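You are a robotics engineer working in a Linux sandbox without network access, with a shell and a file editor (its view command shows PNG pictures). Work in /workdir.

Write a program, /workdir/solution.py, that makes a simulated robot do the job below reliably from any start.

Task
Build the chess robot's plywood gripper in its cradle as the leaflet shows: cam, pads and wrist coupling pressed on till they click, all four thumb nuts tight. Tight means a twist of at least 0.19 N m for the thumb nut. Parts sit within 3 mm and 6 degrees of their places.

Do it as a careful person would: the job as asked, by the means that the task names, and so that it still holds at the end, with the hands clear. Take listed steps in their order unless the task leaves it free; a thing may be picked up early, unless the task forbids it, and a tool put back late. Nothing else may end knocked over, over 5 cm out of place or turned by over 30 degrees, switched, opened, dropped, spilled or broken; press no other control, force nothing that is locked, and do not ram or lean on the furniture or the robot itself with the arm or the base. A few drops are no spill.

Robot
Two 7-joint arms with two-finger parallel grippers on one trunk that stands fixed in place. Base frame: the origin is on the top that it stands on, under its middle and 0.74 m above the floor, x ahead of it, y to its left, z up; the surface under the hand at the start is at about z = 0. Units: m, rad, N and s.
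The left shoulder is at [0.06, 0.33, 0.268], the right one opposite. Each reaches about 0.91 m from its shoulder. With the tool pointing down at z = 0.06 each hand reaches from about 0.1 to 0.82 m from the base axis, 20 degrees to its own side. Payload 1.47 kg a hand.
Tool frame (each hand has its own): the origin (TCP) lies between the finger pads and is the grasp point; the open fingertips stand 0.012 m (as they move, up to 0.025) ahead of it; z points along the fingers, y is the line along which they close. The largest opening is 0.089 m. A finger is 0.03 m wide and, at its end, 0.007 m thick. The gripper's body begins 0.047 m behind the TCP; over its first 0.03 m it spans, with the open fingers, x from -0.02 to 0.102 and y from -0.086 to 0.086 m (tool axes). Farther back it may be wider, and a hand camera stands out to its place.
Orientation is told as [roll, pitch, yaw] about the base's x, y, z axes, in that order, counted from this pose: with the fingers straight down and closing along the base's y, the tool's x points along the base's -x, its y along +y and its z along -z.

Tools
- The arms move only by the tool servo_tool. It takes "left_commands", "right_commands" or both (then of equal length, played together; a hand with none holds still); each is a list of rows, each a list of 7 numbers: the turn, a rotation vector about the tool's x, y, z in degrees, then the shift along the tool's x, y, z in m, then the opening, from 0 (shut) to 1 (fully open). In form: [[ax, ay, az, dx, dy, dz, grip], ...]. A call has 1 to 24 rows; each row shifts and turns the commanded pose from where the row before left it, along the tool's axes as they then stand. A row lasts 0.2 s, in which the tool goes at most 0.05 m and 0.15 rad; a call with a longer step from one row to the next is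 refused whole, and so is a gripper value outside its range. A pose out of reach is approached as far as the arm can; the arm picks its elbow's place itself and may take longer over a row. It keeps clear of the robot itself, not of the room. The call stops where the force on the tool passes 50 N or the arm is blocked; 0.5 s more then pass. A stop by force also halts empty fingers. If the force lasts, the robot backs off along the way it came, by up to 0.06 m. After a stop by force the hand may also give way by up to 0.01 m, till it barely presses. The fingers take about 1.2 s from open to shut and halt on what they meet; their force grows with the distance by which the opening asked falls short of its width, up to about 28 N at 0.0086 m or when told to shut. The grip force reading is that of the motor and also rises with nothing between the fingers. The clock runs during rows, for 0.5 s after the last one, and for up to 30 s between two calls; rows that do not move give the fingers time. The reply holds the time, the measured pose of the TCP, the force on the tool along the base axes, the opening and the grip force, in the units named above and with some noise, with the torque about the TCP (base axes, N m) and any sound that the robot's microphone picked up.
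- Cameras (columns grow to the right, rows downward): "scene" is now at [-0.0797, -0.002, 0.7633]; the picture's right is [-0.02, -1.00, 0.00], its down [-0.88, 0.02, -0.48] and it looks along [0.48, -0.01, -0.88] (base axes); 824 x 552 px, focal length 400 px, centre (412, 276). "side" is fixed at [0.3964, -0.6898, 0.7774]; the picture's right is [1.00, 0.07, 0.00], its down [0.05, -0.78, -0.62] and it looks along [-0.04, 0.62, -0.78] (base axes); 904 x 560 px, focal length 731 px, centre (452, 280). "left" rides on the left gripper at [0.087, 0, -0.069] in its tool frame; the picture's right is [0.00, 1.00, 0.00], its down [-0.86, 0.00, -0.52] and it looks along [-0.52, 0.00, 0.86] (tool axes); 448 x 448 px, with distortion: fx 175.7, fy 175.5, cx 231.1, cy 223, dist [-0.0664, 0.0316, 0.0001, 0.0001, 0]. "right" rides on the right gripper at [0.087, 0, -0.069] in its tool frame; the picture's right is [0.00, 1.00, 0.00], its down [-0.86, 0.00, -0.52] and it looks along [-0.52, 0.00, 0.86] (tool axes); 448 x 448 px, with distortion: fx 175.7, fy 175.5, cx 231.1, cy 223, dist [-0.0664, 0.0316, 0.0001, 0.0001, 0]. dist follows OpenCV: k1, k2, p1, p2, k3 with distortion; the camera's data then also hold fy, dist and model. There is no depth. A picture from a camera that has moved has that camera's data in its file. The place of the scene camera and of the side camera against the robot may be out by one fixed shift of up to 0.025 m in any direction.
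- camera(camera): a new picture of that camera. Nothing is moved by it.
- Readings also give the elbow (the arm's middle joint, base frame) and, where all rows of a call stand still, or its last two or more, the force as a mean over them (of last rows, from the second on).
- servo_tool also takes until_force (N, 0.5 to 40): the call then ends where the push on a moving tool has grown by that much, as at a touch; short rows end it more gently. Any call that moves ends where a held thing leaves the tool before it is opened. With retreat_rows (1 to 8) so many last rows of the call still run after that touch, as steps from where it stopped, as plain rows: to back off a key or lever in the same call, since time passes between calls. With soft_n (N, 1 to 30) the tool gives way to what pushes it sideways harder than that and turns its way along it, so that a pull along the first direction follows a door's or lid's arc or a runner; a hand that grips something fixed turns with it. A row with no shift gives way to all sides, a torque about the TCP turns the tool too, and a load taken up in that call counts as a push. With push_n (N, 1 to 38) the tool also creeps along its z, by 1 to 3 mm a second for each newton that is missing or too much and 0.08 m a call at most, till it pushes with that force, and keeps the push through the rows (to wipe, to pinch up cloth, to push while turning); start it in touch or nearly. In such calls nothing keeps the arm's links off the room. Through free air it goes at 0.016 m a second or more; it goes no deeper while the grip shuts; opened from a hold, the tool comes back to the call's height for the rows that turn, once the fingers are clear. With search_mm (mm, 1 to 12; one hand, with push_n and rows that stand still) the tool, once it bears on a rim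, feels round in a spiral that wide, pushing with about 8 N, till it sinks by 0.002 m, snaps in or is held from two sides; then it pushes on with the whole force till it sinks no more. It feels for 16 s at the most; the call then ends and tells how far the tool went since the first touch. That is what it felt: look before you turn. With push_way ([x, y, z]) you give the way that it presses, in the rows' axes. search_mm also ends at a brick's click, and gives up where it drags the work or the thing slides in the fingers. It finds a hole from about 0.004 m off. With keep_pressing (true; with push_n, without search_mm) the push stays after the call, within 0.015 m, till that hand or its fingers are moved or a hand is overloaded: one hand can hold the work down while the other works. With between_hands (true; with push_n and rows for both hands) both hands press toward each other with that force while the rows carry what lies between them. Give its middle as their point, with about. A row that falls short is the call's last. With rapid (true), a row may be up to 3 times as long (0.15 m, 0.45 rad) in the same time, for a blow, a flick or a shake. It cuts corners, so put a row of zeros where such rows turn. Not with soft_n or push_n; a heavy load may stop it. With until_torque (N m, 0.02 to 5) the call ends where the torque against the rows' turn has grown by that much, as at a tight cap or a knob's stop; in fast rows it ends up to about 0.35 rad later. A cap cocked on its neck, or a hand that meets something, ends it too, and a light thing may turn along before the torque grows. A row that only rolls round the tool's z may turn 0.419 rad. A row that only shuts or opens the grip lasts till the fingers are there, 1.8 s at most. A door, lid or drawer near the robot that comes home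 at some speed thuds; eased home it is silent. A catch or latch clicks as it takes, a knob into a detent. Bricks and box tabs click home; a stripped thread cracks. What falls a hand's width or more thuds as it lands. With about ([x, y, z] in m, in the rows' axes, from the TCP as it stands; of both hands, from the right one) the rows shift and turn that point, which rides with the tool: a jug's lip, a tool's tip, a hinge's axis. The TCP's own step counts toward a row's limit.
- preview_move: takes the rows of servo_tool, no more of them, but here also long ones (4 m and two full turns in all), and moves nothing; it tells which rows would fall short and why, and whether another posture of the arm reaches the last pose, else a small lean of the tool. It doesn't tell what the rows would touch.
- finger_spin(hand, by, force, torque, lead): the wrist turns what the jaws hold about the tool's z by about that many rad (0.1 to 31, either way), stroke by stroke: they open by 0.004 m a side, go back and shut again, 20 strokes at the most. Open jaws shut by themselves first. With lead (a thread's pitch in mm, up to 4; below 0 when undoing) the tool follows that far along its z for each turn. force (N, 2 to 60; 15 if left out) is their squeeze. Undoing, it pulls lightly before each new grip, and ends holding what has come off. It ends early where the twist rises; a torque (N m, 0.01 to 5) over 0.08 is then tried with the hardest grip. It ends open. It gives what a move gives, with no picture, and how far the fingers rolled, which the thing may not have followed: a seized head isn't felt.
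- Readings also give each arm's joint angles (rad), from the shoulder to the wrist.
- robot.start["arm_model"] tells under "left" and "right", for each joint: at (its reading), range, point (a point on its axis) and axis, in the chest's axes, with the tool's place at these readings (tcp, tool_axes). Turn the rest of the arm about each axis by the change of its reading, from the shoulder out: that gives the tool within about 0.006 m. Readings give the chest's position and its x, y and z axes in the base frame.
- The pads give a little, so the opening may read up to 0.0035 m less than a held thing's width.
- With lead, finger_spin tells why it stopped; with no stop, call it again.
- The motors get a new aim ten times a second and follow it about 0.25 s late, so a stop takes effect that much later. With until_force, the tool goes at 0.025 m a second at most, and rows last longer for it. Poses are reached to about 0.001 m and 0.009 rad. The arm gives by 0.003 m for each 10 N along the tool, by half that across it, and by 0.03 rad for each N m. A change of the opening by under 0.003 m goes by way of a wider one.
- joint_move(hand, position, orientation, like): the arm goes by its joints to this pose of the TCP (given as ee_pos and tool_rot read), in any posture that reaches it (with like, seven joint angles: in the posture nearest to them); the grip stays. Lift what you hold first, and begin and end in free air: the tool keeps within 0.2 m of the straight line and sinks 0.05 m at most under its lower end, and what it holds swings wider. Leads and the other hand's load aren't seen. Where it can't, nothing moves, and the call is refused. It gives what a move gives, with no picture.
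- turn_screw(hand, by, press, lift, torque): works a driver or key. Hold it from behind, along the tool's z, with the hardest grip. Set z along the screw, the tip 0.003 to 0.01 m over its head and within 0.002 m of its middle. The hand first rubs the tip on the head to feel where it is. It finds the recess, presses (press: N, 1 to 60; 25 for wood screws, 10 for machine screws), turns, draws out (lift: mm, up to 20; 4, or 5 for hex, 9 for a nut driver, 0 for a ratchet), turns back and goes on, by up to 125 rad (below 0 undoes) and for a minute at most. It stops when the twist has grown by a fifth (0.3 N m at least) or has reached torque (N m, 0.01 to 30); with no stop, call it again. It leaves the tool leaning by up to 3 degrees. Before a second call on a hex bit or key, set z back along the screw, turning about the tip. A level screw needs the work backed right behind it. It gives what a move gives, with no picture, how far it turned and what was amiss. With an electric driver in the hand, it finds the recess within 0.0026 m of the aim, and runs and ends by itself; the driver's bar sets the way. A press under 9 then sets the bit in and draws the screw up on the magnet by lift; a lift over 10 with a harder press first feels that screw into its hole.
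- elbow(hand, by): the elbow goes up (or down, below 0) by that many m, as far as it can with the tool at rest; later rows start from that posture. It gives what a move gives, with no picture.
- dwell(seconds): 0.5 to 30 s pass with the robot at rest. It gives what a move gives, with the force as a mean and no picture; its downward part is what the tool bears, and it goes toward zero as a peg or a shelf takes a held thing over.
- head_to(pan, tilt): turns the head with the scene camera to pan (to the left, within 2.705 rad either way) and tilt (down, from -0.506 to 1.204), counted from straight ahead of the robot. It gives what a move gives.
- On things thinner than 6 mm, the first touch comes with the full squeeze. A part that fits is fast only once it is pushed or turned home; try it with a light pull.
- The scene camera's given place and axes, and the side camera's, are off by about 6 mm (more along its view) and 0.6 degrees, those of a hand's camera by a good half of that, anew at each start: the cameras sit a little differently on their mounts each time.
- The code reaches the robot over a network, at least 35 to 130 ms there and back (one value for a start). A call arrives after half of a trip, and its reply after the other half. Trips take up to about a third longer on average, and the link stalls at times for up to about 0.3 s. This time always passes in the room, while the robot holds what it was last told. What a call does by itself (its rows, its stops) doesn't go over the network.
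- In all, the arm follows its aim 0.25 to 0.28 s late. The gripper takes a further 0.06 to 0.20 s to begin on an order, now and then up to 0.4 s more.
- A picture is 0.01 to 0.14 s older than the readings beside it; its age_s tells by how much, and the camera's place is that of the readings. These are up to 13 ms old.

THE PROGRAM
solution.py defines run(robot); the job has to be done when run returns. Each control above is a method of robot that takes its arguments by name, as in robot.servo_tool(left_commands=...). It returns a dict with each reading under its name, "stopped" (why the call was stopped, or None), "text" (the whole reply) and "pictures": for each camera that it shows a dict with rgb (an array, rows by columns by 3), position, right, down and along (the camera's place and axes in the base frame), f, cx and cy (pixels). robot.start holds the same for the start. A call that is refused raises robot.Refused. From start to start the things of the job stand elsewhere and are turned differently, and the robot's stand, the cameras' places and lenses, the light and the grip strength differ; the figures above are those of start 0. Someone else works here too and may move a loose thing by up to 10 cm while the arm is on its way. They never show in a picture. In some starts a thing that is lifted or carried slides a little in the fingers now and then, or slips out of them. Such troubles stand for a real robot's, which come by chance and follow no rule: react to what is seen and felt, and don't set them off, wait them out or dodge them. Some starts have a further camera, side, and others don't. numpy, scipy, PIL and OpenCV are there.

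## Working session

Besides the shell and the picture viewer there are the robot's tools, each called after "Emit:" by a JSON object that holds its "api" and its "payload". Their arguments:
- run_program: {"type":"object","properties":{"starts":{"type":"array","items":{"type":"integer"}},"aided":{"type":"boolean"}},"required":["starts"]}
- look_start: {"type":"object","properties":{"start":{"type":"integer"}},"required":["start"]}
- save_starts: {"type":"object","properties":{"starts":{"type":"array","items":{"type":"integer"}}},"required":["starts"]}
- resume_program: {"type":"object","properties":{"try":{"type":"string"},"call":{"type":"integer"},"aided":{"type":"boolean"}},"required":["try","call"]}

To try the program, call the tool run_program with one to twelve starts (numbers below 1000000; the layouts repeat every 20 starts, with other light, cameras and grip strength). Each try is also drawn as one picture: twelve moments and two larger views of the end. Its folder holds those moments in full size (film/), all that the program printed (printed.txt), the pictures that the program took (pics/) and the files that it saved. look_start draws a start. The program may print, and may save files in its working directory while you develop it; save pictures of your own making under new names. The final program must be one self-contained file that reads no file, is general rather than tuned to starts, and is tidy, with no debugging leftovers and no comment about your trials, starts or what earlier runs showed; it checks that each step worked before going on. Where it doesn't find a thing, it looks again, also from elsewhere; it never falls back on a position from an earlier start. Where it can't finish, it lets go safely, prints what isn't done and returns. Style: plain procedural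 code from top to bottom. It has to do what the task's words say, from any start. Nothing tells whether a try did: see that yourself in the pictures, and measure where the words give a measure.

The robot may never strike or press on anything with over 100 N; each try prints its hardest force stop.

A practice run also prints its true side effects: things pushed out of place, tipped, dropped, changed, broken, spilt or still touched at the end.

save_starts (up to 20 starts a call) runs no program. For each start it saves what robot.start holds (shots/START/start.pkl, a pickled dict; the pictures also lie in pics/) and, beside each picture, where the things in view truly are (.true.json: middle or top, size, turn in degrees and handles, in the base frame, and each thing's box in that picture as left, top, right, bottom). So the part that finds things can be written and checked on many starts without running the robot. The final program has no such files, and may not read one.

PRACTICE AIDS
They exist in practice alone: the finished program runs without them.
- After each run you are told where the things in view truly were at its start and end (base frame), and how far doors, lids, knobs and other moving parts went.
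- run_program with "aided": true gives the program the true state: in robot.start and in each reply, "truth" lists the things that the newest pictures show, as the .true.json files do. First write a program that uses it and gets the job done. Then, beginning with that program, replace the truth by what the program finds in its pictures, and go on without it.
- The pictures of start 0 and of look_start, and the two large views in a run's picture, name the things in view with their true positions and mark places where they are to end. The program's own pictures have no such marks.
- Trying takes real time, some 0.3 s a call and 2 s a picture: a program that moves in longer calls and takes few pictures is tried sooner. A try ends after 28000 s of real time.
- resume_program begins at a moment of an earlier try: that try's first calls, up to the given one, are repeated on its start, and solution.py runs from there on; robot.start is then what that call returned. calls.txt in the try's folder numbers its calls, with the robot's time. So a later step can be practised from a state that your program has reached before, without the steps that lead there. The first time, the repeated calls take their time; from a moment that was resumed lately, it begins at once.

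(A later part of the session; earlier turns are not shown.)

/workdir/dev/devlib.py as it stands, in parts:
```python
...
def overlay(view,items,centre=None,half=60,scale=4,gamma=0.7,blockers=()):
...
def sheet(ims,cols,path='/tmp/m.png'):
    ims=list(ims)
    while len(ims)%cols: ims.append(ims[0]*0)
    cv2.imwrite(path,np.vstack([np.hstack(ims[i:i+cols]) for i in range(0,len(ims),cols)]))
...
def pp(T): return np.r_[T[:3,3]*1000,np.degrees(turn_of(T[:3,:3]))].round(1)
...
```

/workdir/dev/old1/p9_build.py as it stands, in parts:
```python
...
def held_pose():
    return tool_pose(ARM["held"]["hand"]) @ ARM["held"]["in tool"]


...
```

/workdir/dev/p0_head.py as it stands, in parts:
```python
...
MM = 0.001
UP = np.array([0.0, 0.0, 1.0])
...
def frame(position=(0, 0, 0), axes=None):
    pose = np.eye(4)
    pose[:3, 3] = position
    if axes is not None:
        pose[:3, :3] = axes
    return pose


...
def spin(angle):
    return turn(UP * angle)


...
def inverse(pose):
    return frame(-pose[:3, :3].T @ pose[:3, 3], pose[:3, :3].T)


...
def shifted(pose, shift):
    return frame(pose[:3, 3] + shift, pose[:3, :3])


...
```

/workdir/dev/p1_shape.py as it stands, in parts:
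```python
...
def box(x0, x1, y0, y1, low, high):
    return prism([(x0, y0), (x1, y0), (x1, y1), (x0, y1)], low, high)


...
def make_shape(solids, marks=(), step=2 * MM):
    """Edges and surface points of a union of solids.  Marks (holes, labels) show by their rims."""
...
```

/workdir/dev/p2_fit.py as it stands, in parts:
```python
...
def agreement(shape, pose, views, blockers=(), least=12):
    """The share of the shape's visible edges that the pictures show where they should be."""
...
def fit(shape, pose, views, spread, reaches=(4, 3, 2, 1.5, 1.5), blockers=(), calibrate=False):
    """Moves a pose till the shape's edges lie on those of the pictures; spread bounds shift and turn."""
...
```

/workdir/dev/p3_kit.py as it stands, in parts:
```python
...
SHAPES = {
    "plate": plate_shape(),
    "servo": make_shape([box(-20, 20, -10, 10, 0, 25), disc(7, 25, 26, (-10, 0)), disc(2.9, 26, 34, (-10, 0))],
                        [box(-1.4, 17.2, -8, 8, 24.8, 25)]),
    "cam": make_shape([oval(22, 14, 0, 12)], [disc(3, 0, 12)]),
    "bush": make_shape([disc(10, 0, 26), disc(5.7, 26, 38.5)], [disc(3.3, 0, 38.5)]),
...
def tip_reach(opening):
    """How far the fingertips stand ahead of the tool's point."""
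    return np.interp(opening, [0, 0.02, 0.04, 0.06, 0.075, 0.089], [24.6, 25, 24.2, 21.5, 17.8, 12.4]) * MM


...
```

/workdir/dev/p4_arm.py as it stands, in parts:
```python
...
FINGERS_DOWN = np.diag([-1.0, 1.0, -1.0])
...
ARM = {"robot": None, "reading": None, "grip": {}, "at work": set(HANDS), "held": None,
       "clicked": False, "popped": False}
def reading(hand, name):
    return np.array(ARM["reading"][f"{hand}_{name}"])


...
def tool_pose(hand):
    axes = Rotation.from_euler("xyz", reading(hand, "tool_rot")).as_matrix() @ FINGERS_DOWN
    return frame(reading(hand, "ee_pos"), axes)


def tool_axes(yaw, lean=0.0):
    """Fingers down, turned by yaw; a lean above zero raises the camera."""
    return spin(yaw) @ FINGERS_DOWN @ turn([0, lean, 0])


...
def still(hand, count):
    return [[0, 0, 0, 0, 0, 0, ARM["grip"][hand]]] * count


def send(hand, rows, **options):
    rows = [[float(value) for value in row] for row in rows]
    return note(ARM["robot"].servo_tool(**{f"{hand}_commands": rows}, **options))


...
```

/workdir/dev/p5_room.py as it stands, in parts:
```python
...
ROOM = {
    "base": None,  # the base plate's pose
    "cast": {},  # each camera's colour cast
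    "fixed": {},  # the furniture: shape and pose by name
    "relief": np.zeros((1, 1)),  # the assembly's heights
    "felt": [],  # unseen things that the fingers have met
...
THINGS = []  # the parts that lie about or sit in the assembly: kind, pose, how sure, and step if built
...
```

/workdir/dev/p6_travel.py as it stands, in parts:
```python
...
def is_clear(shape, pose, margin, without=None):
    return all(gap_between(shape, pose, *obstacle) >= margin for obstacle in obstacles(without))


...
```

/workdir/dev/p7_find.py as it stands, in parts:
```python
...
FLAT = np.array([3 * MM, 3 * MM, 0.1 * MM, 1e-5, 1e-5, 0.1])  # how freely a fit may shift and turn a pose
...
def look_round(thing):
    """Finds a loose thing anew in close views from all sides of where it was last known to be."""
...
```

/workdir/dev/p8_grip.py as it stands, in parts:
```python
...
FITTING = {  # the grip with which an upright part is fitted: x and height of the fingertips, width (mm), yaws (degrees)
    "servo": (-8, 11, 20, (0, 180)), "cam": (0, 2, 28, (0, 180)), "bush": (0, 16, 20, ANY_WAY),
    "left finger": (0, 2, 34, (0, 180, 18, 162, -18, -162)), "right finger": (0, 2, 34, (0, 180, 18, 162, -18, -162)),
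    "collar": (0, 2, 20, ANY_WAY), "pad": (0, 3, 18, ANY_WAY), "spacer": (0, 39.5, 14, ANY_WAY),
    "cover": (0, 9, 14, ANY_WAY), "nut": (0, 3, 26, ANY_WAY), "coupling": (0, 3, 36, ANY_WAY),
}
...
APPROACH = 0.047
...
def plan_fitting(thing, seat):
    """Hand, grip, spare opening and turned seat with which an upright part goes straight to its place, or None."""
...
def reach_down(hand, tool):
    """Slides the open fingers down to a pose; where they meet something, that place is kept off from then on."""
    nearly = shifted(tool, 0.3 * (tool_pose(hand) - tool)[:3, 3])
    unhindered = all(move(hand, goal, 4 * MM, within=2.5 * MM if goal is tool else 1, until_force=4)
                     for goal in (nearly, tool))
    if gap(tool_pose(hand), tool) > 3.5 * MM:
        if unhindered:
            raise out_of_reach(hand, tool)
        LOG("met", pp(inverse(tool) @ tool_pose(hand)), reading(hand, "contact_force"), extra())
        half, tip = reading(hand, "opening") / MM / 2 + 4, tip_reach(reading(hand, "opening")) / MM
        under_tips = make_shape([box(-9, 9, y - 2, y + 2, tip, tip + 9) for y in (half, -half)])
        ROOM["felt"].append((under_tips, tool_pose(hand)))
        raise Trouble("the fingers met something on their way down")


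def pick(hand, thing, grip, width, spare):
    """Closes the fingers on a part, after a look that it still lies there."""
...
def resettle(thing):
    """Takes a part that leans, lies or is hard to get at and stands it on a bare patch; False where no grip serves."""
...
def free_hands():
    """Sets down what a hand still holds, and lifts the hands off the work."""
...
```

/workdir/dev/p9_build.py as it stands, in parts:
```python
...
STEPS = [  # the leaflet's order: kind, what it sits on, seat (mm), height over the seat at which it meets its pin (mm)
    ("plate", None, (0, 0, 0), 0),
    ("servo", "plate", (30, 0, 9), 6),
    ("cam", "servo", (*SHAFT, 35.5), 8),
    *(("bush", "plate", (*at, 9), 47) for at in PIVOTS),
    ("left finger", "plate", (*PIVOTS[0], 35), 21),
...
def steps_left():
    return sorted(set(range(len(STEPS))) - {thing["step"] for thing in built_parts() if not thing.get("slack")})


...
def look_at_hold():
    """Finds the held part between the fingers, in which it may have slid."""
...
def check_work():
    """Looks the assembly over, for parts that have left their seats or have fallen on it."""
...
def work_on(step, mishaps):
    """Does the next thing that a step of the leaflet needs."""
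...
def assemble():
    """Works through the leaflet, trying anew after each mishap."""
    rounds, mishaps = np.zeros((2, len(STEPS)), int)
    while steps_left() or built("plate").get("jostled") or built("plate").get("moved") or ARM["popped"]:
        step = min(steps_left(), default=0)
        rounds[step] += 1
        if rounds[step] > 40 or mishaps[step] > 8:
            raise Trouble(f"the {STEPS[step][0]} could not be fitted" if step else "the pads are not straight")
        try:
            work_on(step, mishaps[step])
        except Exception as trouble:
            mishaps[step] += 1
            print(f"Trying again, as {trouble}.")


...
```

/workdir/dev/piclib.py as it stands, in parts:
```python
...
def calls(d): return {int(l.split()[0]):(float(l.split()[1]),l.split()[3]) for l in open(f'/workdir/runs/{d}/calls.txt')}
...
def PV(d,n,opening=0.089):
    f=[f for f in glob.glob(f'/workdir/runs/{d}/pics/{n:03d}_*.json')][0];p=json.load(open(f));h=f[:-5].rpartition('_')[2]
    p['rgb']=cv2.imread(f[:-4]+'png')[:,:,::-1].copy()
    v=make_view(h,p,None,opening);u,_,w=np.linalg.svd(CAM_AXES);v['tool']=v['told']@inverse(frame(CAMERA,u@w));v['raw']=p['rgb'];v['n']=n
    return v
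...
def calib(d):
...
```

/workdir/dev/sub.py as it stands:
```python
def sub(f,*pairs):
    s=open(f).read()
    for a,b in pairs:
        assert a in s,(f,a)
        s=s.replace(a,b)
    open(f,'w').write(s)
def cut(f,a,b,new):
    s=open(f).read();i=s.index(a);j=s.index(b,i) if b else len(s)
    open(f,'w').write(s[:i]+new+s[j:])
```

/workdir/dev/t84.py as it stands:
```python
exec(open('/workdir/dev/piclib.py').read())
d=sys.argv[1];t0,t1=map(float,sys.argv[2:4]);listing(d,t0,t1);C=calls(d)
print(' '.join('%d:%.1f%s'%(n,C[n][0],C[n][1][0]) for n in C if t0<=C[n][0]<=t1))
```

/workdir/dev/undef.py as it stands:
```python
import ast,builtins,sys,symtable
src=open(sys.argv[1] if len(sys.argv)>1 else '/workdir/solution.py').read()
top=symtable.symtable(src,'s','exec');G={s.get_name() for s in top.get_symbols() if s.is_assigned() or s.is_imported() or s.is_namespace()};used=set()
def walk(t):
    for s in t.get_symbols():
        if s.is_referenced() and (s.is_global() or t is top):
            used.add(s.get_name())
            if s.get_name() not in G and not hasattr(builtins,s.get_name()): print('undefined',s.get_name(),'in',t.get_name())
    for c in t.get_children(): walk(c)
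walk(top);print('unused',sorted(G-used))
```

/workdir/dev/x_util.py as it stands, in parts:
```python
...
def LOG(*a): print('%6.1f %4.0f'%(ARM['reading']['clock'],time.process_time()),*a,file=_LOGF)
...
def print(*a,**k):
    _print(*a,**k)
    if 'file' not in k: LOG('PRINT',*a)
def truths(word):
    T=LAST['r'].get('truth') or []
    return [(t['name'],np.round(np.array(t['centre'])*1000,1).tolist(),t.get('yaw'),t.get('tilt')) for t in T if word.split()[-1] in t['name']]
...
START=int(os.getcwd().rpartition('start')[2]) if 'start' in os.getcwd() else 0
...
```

View /tmp/m.png

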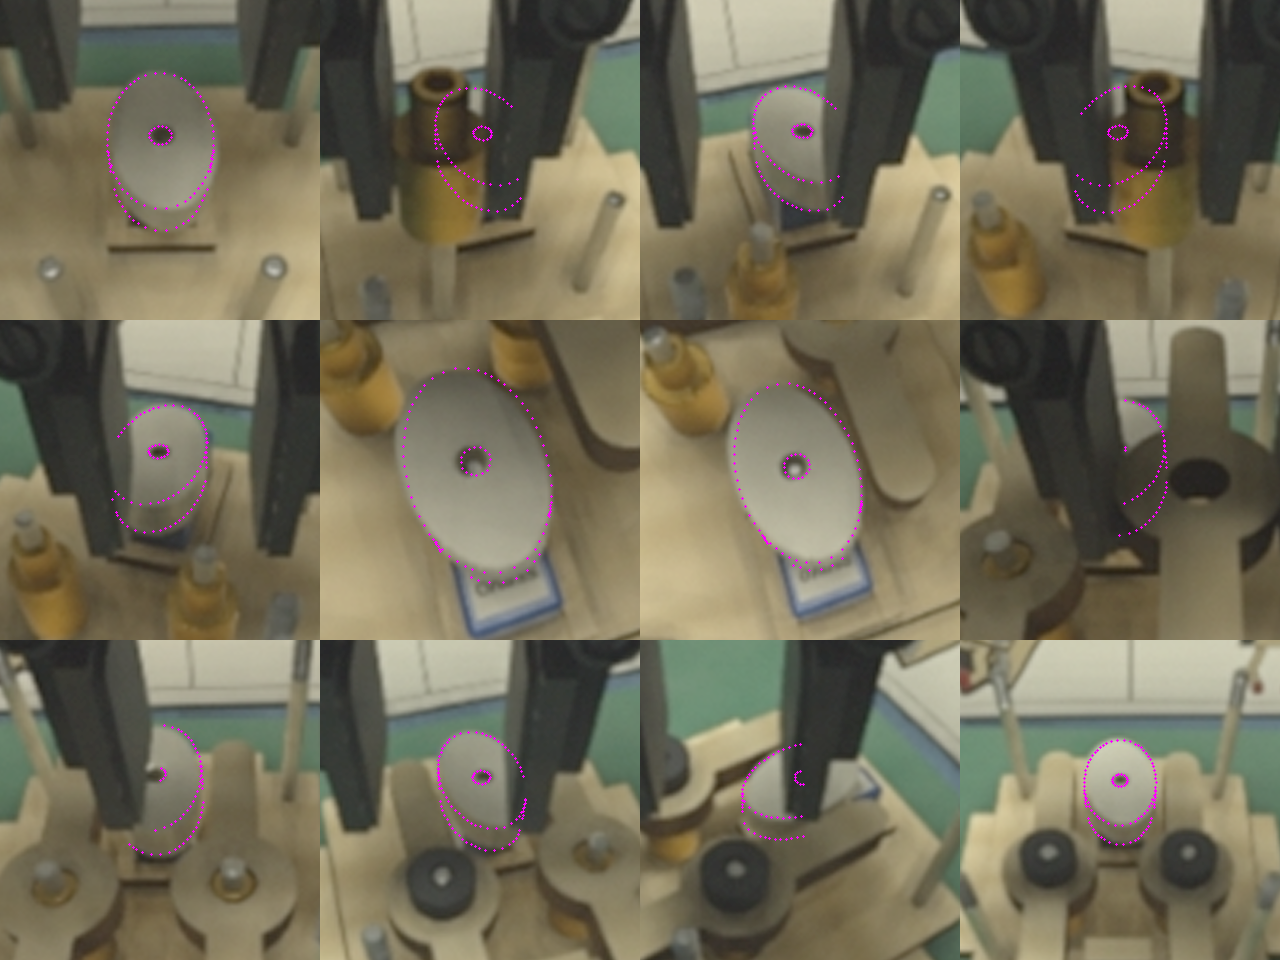

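```bash
cd /workdir/dev; cat > t86.py <<'E'
exec(open('/workdir/dev/piclib.py').read())
d=sys.argv[1];calib(d);b=ROOM['base'];ims=[];sh=SHAPES['cam']
a,h,r=map(int,sys.argv[2:5])
v=PV(d,a,0.044);T=v['tool'];print('pick tool',pp(T@frame(axes=FINGERS_DOWN)))
g=frame([0,0,2*MM+tip_reach(0.028)],tool_axes(0))
p0=shifted(T,-UP*APPROACH)@inverse(g)
for an in (0,.07,-.07,.15,-.15):
    p=fit(sh,p0@frame(axes=spin(an)),[v],FLAT);print('pick',an,pp(inverse(p0)@p),round(agreement(sh,p,[v]),2))
ims.append(overlay(v,[(sh,p0)],half=50,scale=6))
v=PV(d,h,0.0265);T=v['tool'];print('hold tool',pp(T@frame(axes=FINGERS_DOWN)));p0=T@inverse(g)
for an in (0,.07,-.07,.15,-.15):
    p=fit(sh,p0@frame(axes=spin(an)),[v],[0.6*MM,0.6*MM,0.1*MM,1e-3,1e-3,0.07]);print('hold',an,pp(inverse(p0)@p),round(agreement(sh,p,[v]),2))
ims.append(overlay(v,[(sh,p0)],half=50,scale=6))
v=PV(d,r,0.035);print('after tool',pp(v['tool']@frame(axes=FINGERS_DOWN)))
sheet(ims,2)
C=calls(d);print([ (n,C[n]) for n in range(174,190)])
E
OMP_NUM_THREADS=1 python t86.py 036_start208 206 214 222; sed -n 172,192p ../runs/036_start208/calls.txt | cut -c1-250
```

```text
base [420.1 -22.6  14.   -0.    0.    0. ] {'right': array([-2.8,  4.4,  3.5,  3.5, -5.2, -6.4]), 'left': array([-0.2, -0.3,  3.8, -1.8,  1.5,  2.2])}
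pick tool [343.1  93.2  89.1  -0.   -0.   63.4]
pick 0 [-3.3 -0.1 -0.  -0.   0.  -0.2] 0.87
pick 0.07 [-3.3 -0.  -0.  -0.   0.   0.1] 0.87
pick -0.07 [-3.3 -0.1 -0.   0.  -0.  -0.5] 0.87
pick 0.15 [-3.3 -0.  -0.  -0.   0.   0.5] 0.87
pick -0.15 [-3.3 -0.1 -0.   0.  -0.  -0.8] 0.84
hold tool [440.1 -20.4  90.6  -0.2  -0.3  -0.3]
hold 0 [ 0.  -0.   0.   0.  -0.   0.6] 0.73
hold 0.07 [ 0.  -0.   0.  -0.   0.   1.3] 0.73
hold -0.07 [ 0.  -0.1  0.   0.  -0.  -0.1] 0.72
hold 0.15 [ 0.1  0.   0.  -0.   0.   2.4] 0.71
hold -0.15 [-0.  -0.1  0.   0.  -0.  -1.1] 0.7
after tool [439.1 -22.4 116.3  -0.   -0.1  -0.2]
[(174, (253.0, 'camera')), (175, (255.5, 'servo_tool')), (176, (257.0, 'servo_tool')), (177, (258.4, 'servo_tool')), (178, (259.3, 'servo_tool')), (179, (260.6, 'servo_tool')), (180, (262.9, 'joint_move')), (181, (264.7, 'servo_tool')), (182, (265.1, 'camera')), (183, (266.3, 'joint_move')), (184, (268.6, 'servo_tool')), (185, (270.0, 'servo_tool')), (186, (271.3, 'servo_tool')), (187, (272.9, 'servo_tool')), (188, (274.0, 'servo_tool')), (189, (274.4, 'camera'))]
172 250.8 s joint_move
173 252.6 s servo_tool
174 253.0 s camera
175 255.5 s servo_tool
176 257.0 s servo_tool
177 258.4 s servo_tool
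178 259.3 s servo_tool
179 260.6 s servo_tool
180 262.9 s joint_move
181 264.7 s servo_tool
182 265.1 s camera
183 266.3 s joint_move
184 268.6 s servo_tool
185 270.0 s servo_tool
186 271.3 s servo_tool
187 272.9 s servo_tool
188 274.0 s servo_tool
189 274.4 s camera
190 276.8 s servo_tool
191 283.6 s joint_move
192 285.3 s servo_tool
```

View /tmp/m.png

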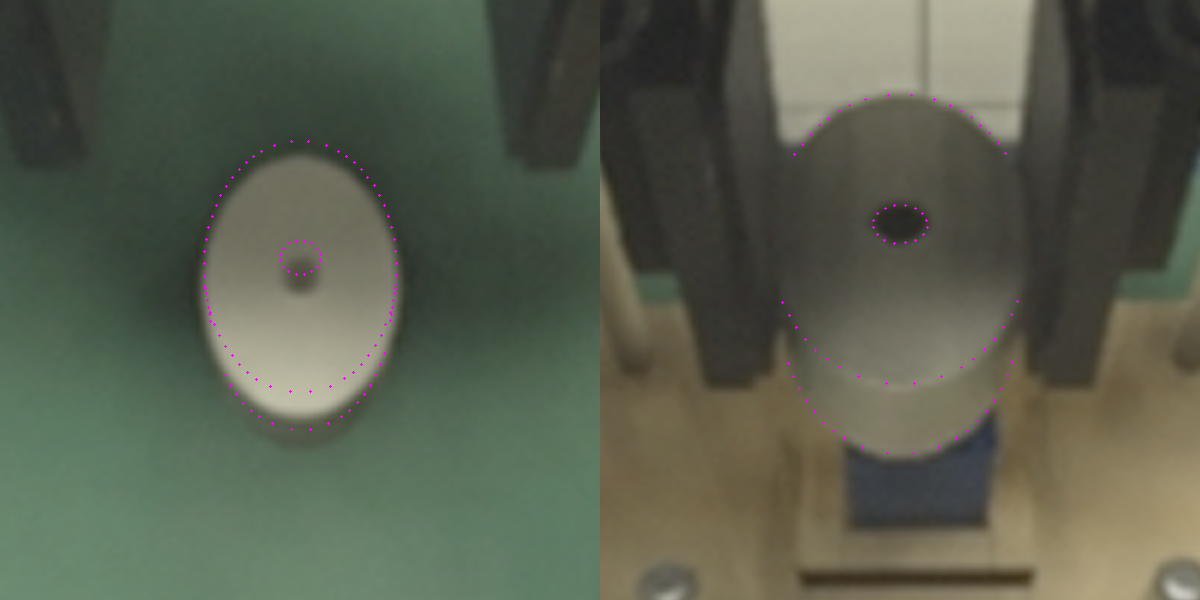

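```bash
cd /workdir/runs; for d in 03[0245]_start*; do f=$d/printed.txt; [ -f $f ] || continue; awk -v d=$d '/ fit cam/{on=1} on&&/refit cam|touched|searched|pressed|truth|closed/{s=$0; sub(/^ *[0-9.]+ /,"",s); gsub(/ +/," ",s); o=o" | "substr(s,1,70)} on&&/truth/{print d o; exit}' $f; done | sed 's/refit cam/rc/g' | cut -c1-520 | head -24
```

```text
(no output)
```

```bash
cd /workdir/runs; ls 035_start60 | head -20; grep -n "cam" 035_start60/printed.txt | head -12 | cut -c1-220; cat ../dev/x_util.py; cat ../dev/lg.sh
```

```text
calls.txt
film
film.png
log.txt
pics
printed.txt
solution.py
state_001.pk
state_002.pk
state_003.pk
state_004.pk
state_005.pk
state_006.pk
state_007.pk
state_008.pk
state_009.pk
state_010.pk
state_011.pk
state_012.pk
state_013.pk
import pickle
np.set_printoptions(precision=4,suppress=True,linewidth=200)
LAST={'n':0}
def begin(robot):
    if 'arm_model' not in robot.start: print('no arm model');robot.start['arm_model']=pickle.load(open('/workdir/shots/0/start.pkl','rb'))['arm_model']
    ARM['robot']=robot;note(robot.start)
    for h in HANDS: ARM['grip'][h]=float(np.clip(reading(h,'opening')/0.0885,0,1))
def take_view(hand):
    time.sleep(0.3)
    r=ARM['robot'].camera(camera=hand)
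    LAST['r']=r;LAST['n']+=1
    r['state']={k:v for k,v in ARM['reading'].items() if k not in('pictures','truth')}
    pickle.dump(r,open('v%03d.pkl'%LAST['n'],'wb'))
    v=make_view(hand,r['pictures'][hand],tool_pose(hand),float(reading(hand,'opening')));v['n']=LAST['n']
    return v
def extra():
    t=ARM['reading']['text'].split('\n')
    return [l.replace('; the commanded pose is now the measured one','') for l in t if not l.startswith(('left_','right_','chest','head pan','clock','stops so','left joints','right joints'))]
def st(h,tag=''):
    print(tag,'t',ARM['reading']['clock'],'F',reading(h,'contact_force'),'M',reading(h,'moment'),'op',reading(h,'opening'),'gf',reading(h,'grip_force'),extra())
def pp(T): return np.r_[T[:3,3]*1000,np.degrees(turn_of(T[:3,:3]))].round(1)
_joint_line=joint_line
def joint_line(hand,goal,target):
    try: _joint_line(hand,goal,target)
    except ARM['robot'].Refused as e: LOG('REFUSED',hand,goal,e);raise
    d=np.abs(reading(hand,'joint angles')-goal).max()
    if d>0.4: LOG('LIKE MISSED',hand,goal,reading(hand,'joint angles'))
_LOGF=open('log.txt','a',buffering=1)
def LOG(*a): print('%6.1f %4.0f'%(ARM['reading']['clock'],time.process_time()),*a,file=_LOGF)
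def DEBUG(*a): pass
_print=print
def print(*a,**k):
    _print(*a,**k)
    if 'file' not in k: LOG('PRINT',*a)
def truths(word):
    T=LAST['r'].get('truth') or []
    return [(t['name'],np.round(np.array(t['centre'])*1000,1).tolist(),t.get('yaw'),t.get('tilt')) for t in T if word.split()[-1] in t['name']]
def nut_yaw(hand):
    p=tool_pose(hand)[:2,3]
    return [(round(t['centre'][2]*1000),t['yaw']) for t in ARM['reading'].get('truth') or [] if 'nut' in t['name'] and np.linalg.norm(t['centre'][:2]-p)<0.01]
_note=note
def note(reply):
    LAST['calls']=LAST.get('calls',0)+1
    _note(reply)
    if reply.get('stopped') and 'as much as was asked' not in reply['stopped'] or 'heard' in reply['text'] or 'out of reach' in reply['text']: LOG('  !',extra())
    return reply
def dump_state(tag):
    pickle.dump(dict(THINGS=THINGS,ROOM={k:v for k,v in ROOM.items()},MOUNT=MOUNT,ARM={k:v for k,v in ARM.items() if k not in('robot','reading')},start=ARM['robot'].start if 'arm_model' in ARM['robot'].start else None,n=LAST['n']),open('state_%s.pk'%tag,'wb'))
_work_on=work_on
def work_on(step,mishaps):
    LAST['round']=LAST.get('round',0)+1
    LOG('==== step',step,STEPS[step][0],'round',LAST['round'],'calls',LAST['calls']+LAST['n']-1)
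    dump_state('%03d'%LAST['round'])
    _work_on(step,mishaps)
_run=run
def run(robot):
    try: _run(robot)
    except BaseException:
        import traceback;LOG(traceback.format_exc());_print('CRASH',traceback.format_exc()[-300:])
    import resource;LOG('END',resource.getrusage(resource.RUSAGE_SELF).ru_maxrss//1024)
_get_bearings=get_bearings
def get_bearings():
    _get_bearings();LOG('base',pp(ROOM['base']),'truth',truths('plate'),{k:missing(k) for k in SHAPES if missing(k)})
_assemble=assemble
def assemble():
    import os
    _assemble()
_w2=work_on
def work_on(step,mishaps):
    import os
    if os.path.exists('/workdir/dev/STOP') or os.stat('log.txt').st_mtime>float(open('/workdir/dev/DEADLINE').read()): raise SystemError('dev stop')
    _w2(step,mishaps)
import os
START=int(os.getcwd().rpartition('start')[2]) if 'start' in os.getcwd() else 0
DROPS={118:[1,4,6,8,15,17],119:[2,5,9,13,16,20],104:[3,7,10,14,18,-20]}.get(START,[])
_set_on=set_on
def set_on(step,seat):
    held=ARM['held'];hand=held['hand'];rng=np.random.default_rng(START+step)
    if step in DROPS or -step in DROPS:
        own=-step in DROPS;DROPS.remove(-step if own else step)
        tool=raised(seat,(STEPS[step][3]+7)*MM)@inverse(held['in tool'])
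        if own:
            go_to(hand,tool);look_at_hold();move_exactly(hand,raised(seat,(STEPS[step][3]+2.5)*MM)@inverse(held['in tool']))
        else:
            p=apply(ROOM['base'],[rng.uniform(-0.07,0.05),rng.uniform(-0.05,0.05),0]);p[2]=0.2
            go_to(hand,frame(p,tool[:3,:3]))
        LOG('DROP',held['thing']['kind'],own,pp(held_pose()))
        set_opening(hand,held['width']+10*MM);held['lost']=True;take_view(hand);LOG('LANDED',truths(held['thing']['kind']))
        check_hold()
    _set_on(step,seat)
#!/bin/bash
# lg.sh dir from_time to_time
awk -v a=${2:-0} -v b=${3:-99999} '$1>=a && $1<=b' /workdir/runs/$1/log.txt | grep -v " found \| push " | sed -e 's/\["stopped in row . (.* hand): the force on the tool changed by as much.*$/[touch]/' -e "s/'the .* tool went since the first touch: /went /" -e "s/'stopped in row . (.* hand): it sank and bears again, or is held from two sides'/sank/" -e 's/  */ /g' -e 's/\[ /[/g' -e 's/-0\. /0 /g' -e 's/ 0\. / 0 /g' | cut -c1-${4:-170}
```

```bash
cd /workdir/runs; for d in 03[245]_start*; do f=$d/log.txt; [ -f $f ] || continue; awk -v d=$d '/ fit cam/{on=1;o=""} on&&/refit cam|touched|searched|pressed|truth|closed|snap/{s=$0; sub(/^ *[0-9.]+ +[0-9]+ /,"",s); gsub(/ +/," ",s); if(s~/closed/){split(s,a," ");s="cl "a[2]} else if(s~/snap/){s="SNAP"} else if (s~/truth/){n=split(s,a,"], ");s="T "substr(a[2],1,6)} else {sub(/\].*/,"",s); n=split(s,a," "); s=a[1]" "a[n]}; o=o" | "s} on&&/truth/{print d o; exit}' $f; done | sed 's/refit/r/g' | cut -c1-200; for d in 03[245]_start*; do echo -n "$d "; grep -o "'servo cam', [^)]*)\|'cam[a-z ]*', [^)]*)" $d/log.txt | tail -1; done | head -5
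```

```text
032_start50 | r -0.2 | cl 0.0283 | r 1.2 | r -0.3 | touched 0.1 | SNAP | searched 1. | pressed 1.1 | r 0. | T -90.0,
032_start51 | r 0.2 | cl 0.028 | r 0.5 | r 0.3 | SNAP | touched 0.2 | pressed 0.2 | r -0. | T 90.0, 
032_start52 | r 0.4 | cl 0.0281 | r 0.1 | r -0.2 | SNAP | touched -0. | pressed -0. | r -0. | T 90.0, 
032_start53 | r 0.3 | cl 0.028 | r -0.6 | r 0. | touched 0.2 | SNAP | searched -0.2 | pressed -0.2 | r 0. | T 90.0, 
032_start54 | r 0.2 | cl 0.028 | r -0.3 | r -0.2 | SNAP | touched -0.1 | pressed -0.1 | r -0.1 | T -90.0,
032_start55 | r -0.3 | cl 0.028 | r -0.7 | r 0.6 | SNAP | touched -0.1 | pressed -0.1 | r -0. | T -89.0,
032_start57 | r 0.1 | cl 0.028 | r 0.1 | r 0. | SNAP | touched 0.1 | pressed 0.2 | r 0. | T -90.0,
032_start58 | r 0.4 | cl 0.0283 | r 0.4 | r -0.1 | SNAP | touched -0.1 | pressed -0.1 | r -0. | T -91.0,
032_start59 | r 0.5 | cl 0.028 | r 0.7 | r -0. | SNAP | touched -0. | pressed 0.1 | r 0. | T -90.0,
032_start63 | r 0.1 | cl 0.028 | r 0.1 | r -0.1 | SNAP | touched -0.1 | pressed -0.1 | r 0. | T 90.0, 
032_start64 | r -0. | cl 0.028 | r 1.8 | r -0.6 | SNAP | touched 0.1 | pressed 0.1 | r -0. | T -91.0,
034_start100 | r -0.1 | cl 0.028 | r 0.2 | r -0.1 | SNAP | touched 0.2 | pressed 0.1 | r -0. | T -90.0,
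034_start107 | r 0.1 | cl 0.0279 | r -0.1 | r -0.3 | touched -0.2 | SNAP | searched -0. | pressed -0. | r -0.1 | T 90.0, 
034_start108 | r 0. | cl 0.0279 | r 0.1 | r 0.5 | SNAP | touched -0. | pressed 0.1 | r 0.1 | T 90.0, 
034_start109 | r 0. | cl 0.0281 | r 0.6 | r -0.4 | SNAP | touched 0.1 | pressed 0.1 | r -0. | T -90.0,
034_start61 | r -0.3 | cl 0.0282 | r -0.2 | r 0.3 | SNAP | touched -0.1 | pressed -0.1 | r -0. | T -90.0,
034_start62 | r 0.3 | cl 0.0281 | r -0.2 | r -0.3 | touched -0. | SNAP | searched -0.1 | pressed -0.3 | r -0. | T -90.0,
034_start65 | r -0.2 | cl 0.0279 | r 0.3 | r 0.2 | touched -0. | SNAP | searched 0.1 | pressed 0.1 | r 0. | T -90.0,
034_start66 | r -0.2 | cl 0.028 | r 1. | r -0.5 | SNAP | touched 0.2 | pressed 0.2 | r -0. | T -91.0,
034_start73 | r -0.1 | cl 0.028 | r -0.6 | r -0. | SNAP | touched 0.2 | pressed 0.2 | r -0.1 | T 91.0, 
034_start74 | r -0.6 | cl 0.0282 | r -0.6 | r 0.1 | SNAP | touched -0.3 | pressed -0.3 | r 0. | T -90.0,
034_start76 | r 0. | cl 0.0282 | r 8.4 | r 1.2 | SNAP | touched -0. | pressed -0. | r 0.1 | T 92.0, 
035_start104 | r -0.3 | cl 0.028 | r 6.9 | r 1.7 | SNAP | touched 0.1 | pressed 0.1 | r 0.1 | T -88.0,
035_start118 | r 0.1 | cl 0.0278 | r -0.5 | r 0.6 | touched -0.2 | SNAP | searched -0.2 | pressed -0.2 | r 0.1 | T -89.0,
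035_start60 | r -0.4 | cl 0.0278 | r 8.2 | r 1.3 | SNAP | touched -0. | pressed -0. | r 0.1 | T -88.0,
035_start67 | r -0.5 | cl 0.0281 | r 0.3 | r -0.3 | SNAP | touched 0.2 | pressed 0.2 | r 0. | T -90.0,
035_start69 | r -0.3 | cl 0.0283 | r 0.9 | r -0.3 | SNAP | touched -0.2 | pressed -0.2 | r -0.1 | T -91.0,
035_start70 | r -0.1 | cl 0.028 | r 0.2 | r 0.3 | SNAP | touched 0.2 | pressed 0.1 | r 0.1 | T -90.0,
035_start71 | r 0. | cl 0.028 | r 0.9 | r -0.5 | SNAP | touched 0.2 | pressed 0.1 | r 0. | T -91.0,
035_start75 | r -0.4 | cl 0.0279 | r 0.1 | r -0.5 | SNAP | touched -0.3 | pressed -0.4 | r -0.1 | T -91.0,
035_start77 | r -0.3 | cl 0.0282 | r 1.1 | r -0.4 | SNAP | touched 0.2 | pressed 0.3 | r -0. | T -90.0,
035_start83 | r -0.4 | cl 0.028 | r 0.4 | r 0.3 | SNAP | touched 0.2 | pressed 0.2 | r -0. | T 90.0, 
035_start94 | r 0.6 | cl 0.0281 | r -1.4 | r 0.8 | SNAP | touched -0.2 | pressed -0.3 | r -0. | T -90.0,
032_start50 032_start51 032_start52 032_start53 032_start54 032_start55 032_start56 032_start57 032_start58 032_start59 032_start63 032_start64 034_start100 034_start107 034_start108 034_start109 034_start112 034_start61 034_start62 034_start65 034_start66 034_start73 034_start74 034_start76 035_start104 035_start118 035_start119 035_start60 035_start67 035_start69 035_start70 035_start71 035_start75 035_start77 035_start83 035_start94 
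```

```bash
cd /workdir/dev; OMP_NUM_THREADS=1 python t84.py 036_start205 1250 3000 2>/dev/null | cut -c1-900
```

```text
858 call 799 1253.7 left [ 410.5 -190.6   94.2] yaw -37 lean 0
866 call 807 1266.5 left [421.5 -23.4 134.8] yaw 45 lean 0
872 call 813 1274.3 left [422.9 -23.1 155.3] yaw 45 lean 1
885 call 825 1296.4 right [ 414.8 -400.5   89.5] yaw 15 lean 0
893 call 833 1311.3 right [467.2  20.3 126.6] yaw -30 lean 0
899 call 839 1318.7 right [467.8  20.  156.6] yaw -30 lean 0
953 call 892 1406.1 right [468.2  20.1 154.7] yaw -96 lean 0
959 call 898 1417.0 right [ 389.1 -297.1   88.5] yaw 15 lean 0
969 call 907 1432.7 right [466.4 -68.3 125.3] yaw -30 lean 0
975 call 913 1442.3 right [467.5 -68.6 158.2] yaw -30 lean 0
1029 call 966 1532.6 right [465.  -70.1 155.3] yaw -112 lean 0
1041 call 978 1555.6 left [ 291.7 -265.4   87.4] yaw 0 lean 0
1050 call 987 1569.6 left [379.1  20.6 126.9] yaw -30 lean 0
1056 call 993 1577.8 left [377.   20.3 158.7] yaw -30 lean 0
1110 call 1045 1671.4 left [379.3  19.8 155.6] yaw -174 lean 0
1115 call 1050 1680.6 left [ 238.  -235.6  218.8] yaw 75 lean 12
1119 call 1054 1685.3 left [ 209.9 -159.1  244. ] yaw 145 lean 0
1123 call 1058 1689.6 left [ 252.5 -228.5  206. ] yaw -145 lean 12
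1128 call 1063 1698.7 left [ 196.7 -269.    75.8] yaw 165 lean 0
1136 call 1071 1715.1 left [378.5 -69.1 126.8] yaw -30 lean 0
1142 call 1077 1721.8 left [373.3 -66.2 159.7] yaw -31 lean 1
1147 call 1082 1727.7 left [398.9 -24.4 175.7] yaw 0 lean 12
1151 call 1086 1732.3 left [417.1 -45.7 174.5] yaw 75 lean 12
1155 call 1090 1736.5 left [361.7  19.5 193.7] yaw 145 lean 0
1159 call 1094 1740.9 left [441.5 -10.1 173.9] yaw -145 lean 12
1163 call 1098 1745.8 left [416.   -1.6 174. ] yaw -70 lean 12
1168 call 1102 1771.1 left [365.5 -69.2 189.5] yaw 0 lean 12
1172 call 1106 1775.5 left [373.8 -80.5 189.7] yaw 75 lean 12
1175 call 1109 1778.9 left [314.5 -25.1 205.1] yaw 145 lean 0
1178 call 1112 1782.2 left [385.5 -62.3 188.9] yaw -145 lean 12
1182 call 1116 1786.8 left [372.9 -58.4 190.2] yaw -70 lean 12
1187 call 1121 1819.0 left [367.6 -78.3 146. ] yaw 42 lean 16
1206 call 1140 1848.1 left [362.3 178.1 135. ] yaw 0 lean 12
1210 call 1144 1853.5 left [370.7 166.6 135. ] yaw 75 lean 12
1215 call 1148 1857.7 left [310.5 221.6 151.7] yaw 145 lean 0
1219 call 1152 1862.6 left [383.3 182.8 134.7] yaw -145 lean 12
1223 call 1156 1867.5 left [369.3 187.8 135.5] yaw -70 lean 12
1228 call 1161 1883.7 left [363.8 170.3  86.2] yaw 30 lean 0
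1246 call 1179 1909.5 left [362.5 175.6 135.3] yaw 0 lean 12
1250 call 1183 1914.9 left [370.2 163.4 133.8] yaw 75 lean 12
1254 call 1187 1919.2 left [313.2 218.7 151.9] yaw 145 lean 0
1258 call 1191 1924.3 left [384.  182.4 135.8] yaw -145 lean 12
1262 call 1195 1929.1 left [369.3 185.6 134.9] yaw -70 lean 12
1267 call 1200 1942.0 left [378.3 174.4  88. ] yaw 0 lean 0
1275 call 1208 1953.1 left [377.1 -68.3 129.1] yaw 45 lean 0
1282 call 1214 1960.9 left [375.  -69.  161.2] yaw 44 lean 0
1334 call 1266 2051.7 left [377.5 -69.6 156.9] yaw 175 lean 0
1347 call 1278 2073.3 right [ 455.3 -304.9   89.1] yaw -15 lean 0
1355 call 1286 2085.6 right [422.4 -23.5 127.2] yaw -30 lean 0
1363 call 1294 2105.8 right [422.9 -24.4 148.1] yaw -32 lean 0
1368 call 1299 2111.3 right [377.  -23.2 159.1] yaw 0 lean 0
1393 call 1324 2141.9 right [377.5 -22.9 160.3] yaw 0 lean 0
1397 call 1328 2146.9 right [398.8 -23.1 174.4] yaw 0 lean 12
1401 call 1332 2155.2 right [415.2 -45.6 174.1] yaw 75 lean 12
1405 call 1336 2159.2 right [359.1  18.9 193.6] yaw 145 lean 0
1409 call 1340 2164.1 right [440.1  -9.9 174.2] yaw -145 lean 12
1413 call 1344 2168.5 right [413.5  -1.5 173.6] yaw -70 lean 12
797:1251.6j 798:1253.3s 799:1253.7c 800:1256.2s 801:1257.5s 802:1258.9s 803:1260.5s 804:1261.8s 805:1264.0j 806:1266.2s 807:1266.5c 808:1267.7j 809:1270.0s 810:1272.0s 811:1273.0s 812:1274.0s 813:1274.3c 814:1278.4s 815:1280.2j 816:1282.0j 817:1283.1j 818:1285.0j 819:1286.8s 820:1288.7s 821:1290.5j 822:1292.3j 823:1294.2j 824:1296.0s 825:1296.4c 826:1298.8s 827:1300.2s 828:1301.6s 829:1302.4s 830:1303.6s 831:1309.6j 832:1311.0s 833:1311.3c 834:1312.6j 835:1314.8s 836:1316.2s 837:1317.3s 838:1318.3s 839:1318.7c 840:1319.5s 841:1321.9s 842:1323.3s 843:1324.5s 844:1325.3j 845:1327.0s 846:1330.4s 847:1331.3s 848:1334.7s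 849:1335.5j 850:1336.5s 851:1339.9s 852:1341.1s 853:1344.5s 854:1345.3j 855:1346.5s 856:1349.8s 857:1350.8s 858:1354.2s 859:1355.0j 860:1356.2s 861:1359.9s 862:1360.9s 863:1364.2s 864:1365.1j 865:1366.2s 866:1369.6s 867:1371.2s 868:1374.6s 869:1375.4j 870:1376.6s 871:1380.0s 
```

View /workdir/runs/036_start205/film.png

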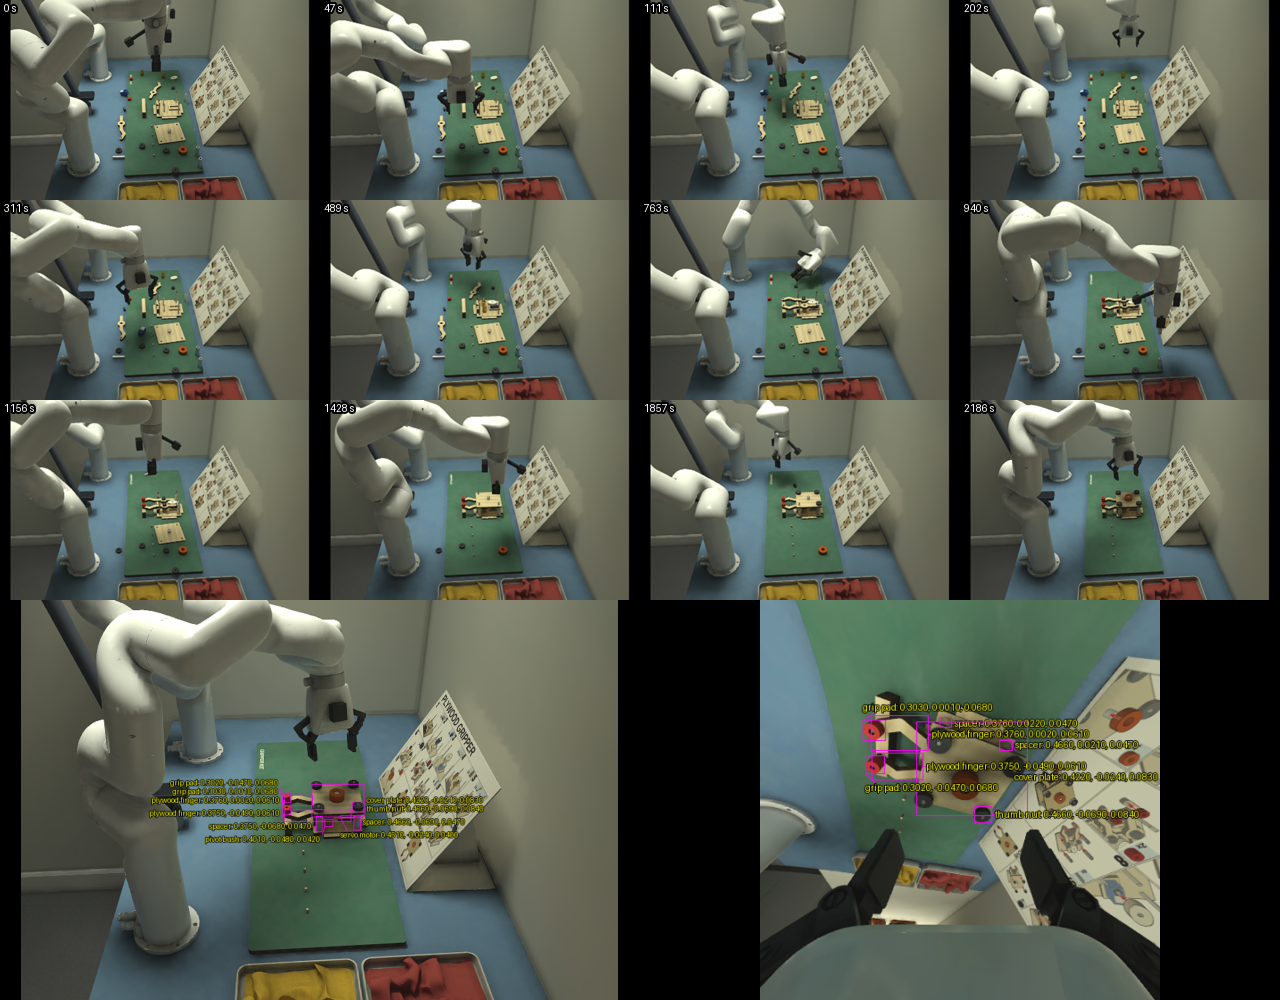

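```bash
cd /workdir/dev; cat > t87.py <<'E'
exec(open('/workdir/dev/piclib.py').read())
d=sys.argv[1];ims=[]
for a in sys.argv[2:]:
    n,x,y,z=map(float,a.split(','));v=PV(d,int(n));ims.append(overlay(v,[],centre=np.array([x,y,z])*MM,half=45,scale=3.5))
sheet(ims,4)
E
OMP_NUM_THREADS=1 python t87.py 036_start205 1128,197,-269,6 1136,376,-69,100 1142,376,-69,90 1147,376,-69,90 1168,376,-69,90 1172,376,-69,90 1187,376,-69,90 1206,368,175,20 1228,368,175,20 1246,378,174,20 1275,376,-69,100 1282,376,-69,90
```

```text
(no output)
```

View /tmp/m.png

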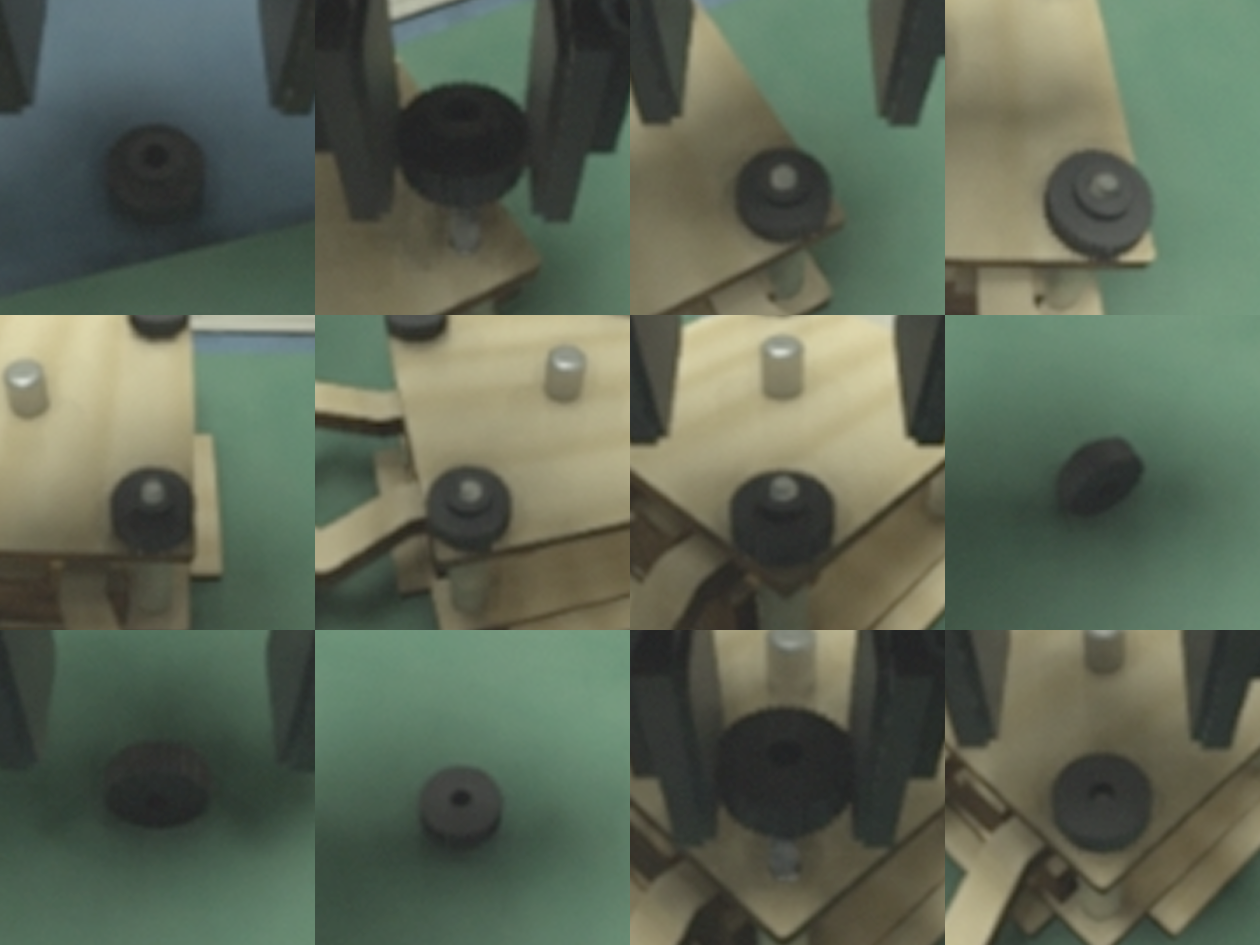

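```bash
cd /workdir/dev; mkdir -p old6; cp p[0-9]*.py old6/
cat > /tmp/ed.py <<'E'
from sub import *
sub('p8_grip.py',('''        half, tip = reading(hand, "opening") / MM / 2 + 4, tip_reach(reading(hand, "opening")) / MM
        under_tips = make_shape([box(-9, 9, y - 2, y + 2, tip, tip + 9) for y in (half, -half)])
        ROOM["felt"].append((under_tips, tool_pose(hand)))
''','''        half, tip = reading(hand, "opening") / MM / 2 + 4, tip_reach(reading(hand, "opening")) / MM
        under_tips = [(make_shape([box(x - 3, x + 3, y - 2.5, y + 2.5, tip, tip + 2)]), tool_pose(hand))
                      for x in (0, 12, -12) for y in (half, -half)]
        ROOM["felt"] += [spot for spot in under_tips if not is_clear(*spot, 2.5 * MM)] or under_tips[:2]
'''))
sub('p9_build.py',('mishaps[step] > 8','mishaps[step] > 11'))
E
PYTHONPATH=. python /tmp/ed.py; cat > e13.py <<'E'
if START%20==8: FITTING['cam']=(0,2,28,(10,190))
if START%20==6: FITTING['cam']=(0,2,28,(-10,170))
def tr(): return [(t['name'],t.get('yaw'),np.round(np.array(t['centre'])*1000,1).tolist()) for t in ARM['reading'].get('truth') or [] if 'cam' in t['name'] or 'servo' in t['name']]
_so=set_on
def set_on(step,seat):
    _so(step,seat)
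    if STEPS[step][0]=='cam':
        hand=ARM['held']['hand'];look_at_hold();LOG('X clicked',tr(),pp(inverse(seat)@held_pose()))
        for a in (3,3,3,-3,-3,-3,-3,-3,-3,3,3,3):
            send(hand,[[0,0,a,0,0,0,ARM['grip'][hand]]]+still(hand,2));LOG('X roll',a,reading(hand,'moment'),reading(hand,'opening'),tr())
_note2=note
def note(reply):
    if reply.get('stopped') and 'as much as was asked' not in reply['stopped']:
        LOG('STOP',reply['stopped'],[(h,reply[h+'_joint angles'],reply[h+'_elbow'],reply[h+'_contact_force'],reply[h+'_ee_pos']) for h in ['left']])
    return _note2(reply)
def assemble():
    if START%20==7:
        nut=min((t for t in THINGS if t['kind']=='nut'),key=lambda t:np.linalg.norm(t['pose'][:2,3]-[0.205,-0.317]));LOG('nut',pp(nut['pose']),truths('nut'))
        for k in range(8):
            try:
                free_hands()
                if nut.get('moved'):
                    look_round(nut);nut=min((t for t in THINGS if t['kind']=='nut'),key=lambda t:np.linalg.norm(t['pose'][:2,3]-[0.205,-0.317]))
                plan=plan_fitting(nut,ROOM['base']@frame(np.multiply(STEPS[19][2],MM)))
                LOG('plan',plan and (plan[0],pp(nut['pose']@plan[1]),plan[2]),len(ROOM['felt']))
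                if plan: pick(plan[0],nut,plan[1],0.026,plan[2]);LOG('PICKED');free_hands();break
                if resettle(nut): LOG('RESETTLED');break
                LOG('no plan');break
            except Trouble as e: LOG('trouble',e,[pp(p) for s,p in ROOM['felt']],[s['middle'] for s,p in ROOM['felt']])
    for k in range(16):
        step=min(steps_left())
        if step>2: break
        try: work_on(step,0)
        except Trouble as e: LOG('trouble',e)
E
cat mk.sh guard.sh; ./guard.sh 25; ./mk.sh p[0-9]*.py x_util.py e13.py; python undef.py
```

```text
#!/bin/bash
cd /workdir/dev; cat "$@" > /workdir/solution.py
#!/bin/bash
# guard.sh minutes : lets dev runs stop at their next round after that long
rm -f /workdir/dev/STOP; echo $(( $(date +%s) + $1 * 60 )) > /workdir/dev/DEADLINE
unused ['begin', 'st']
```

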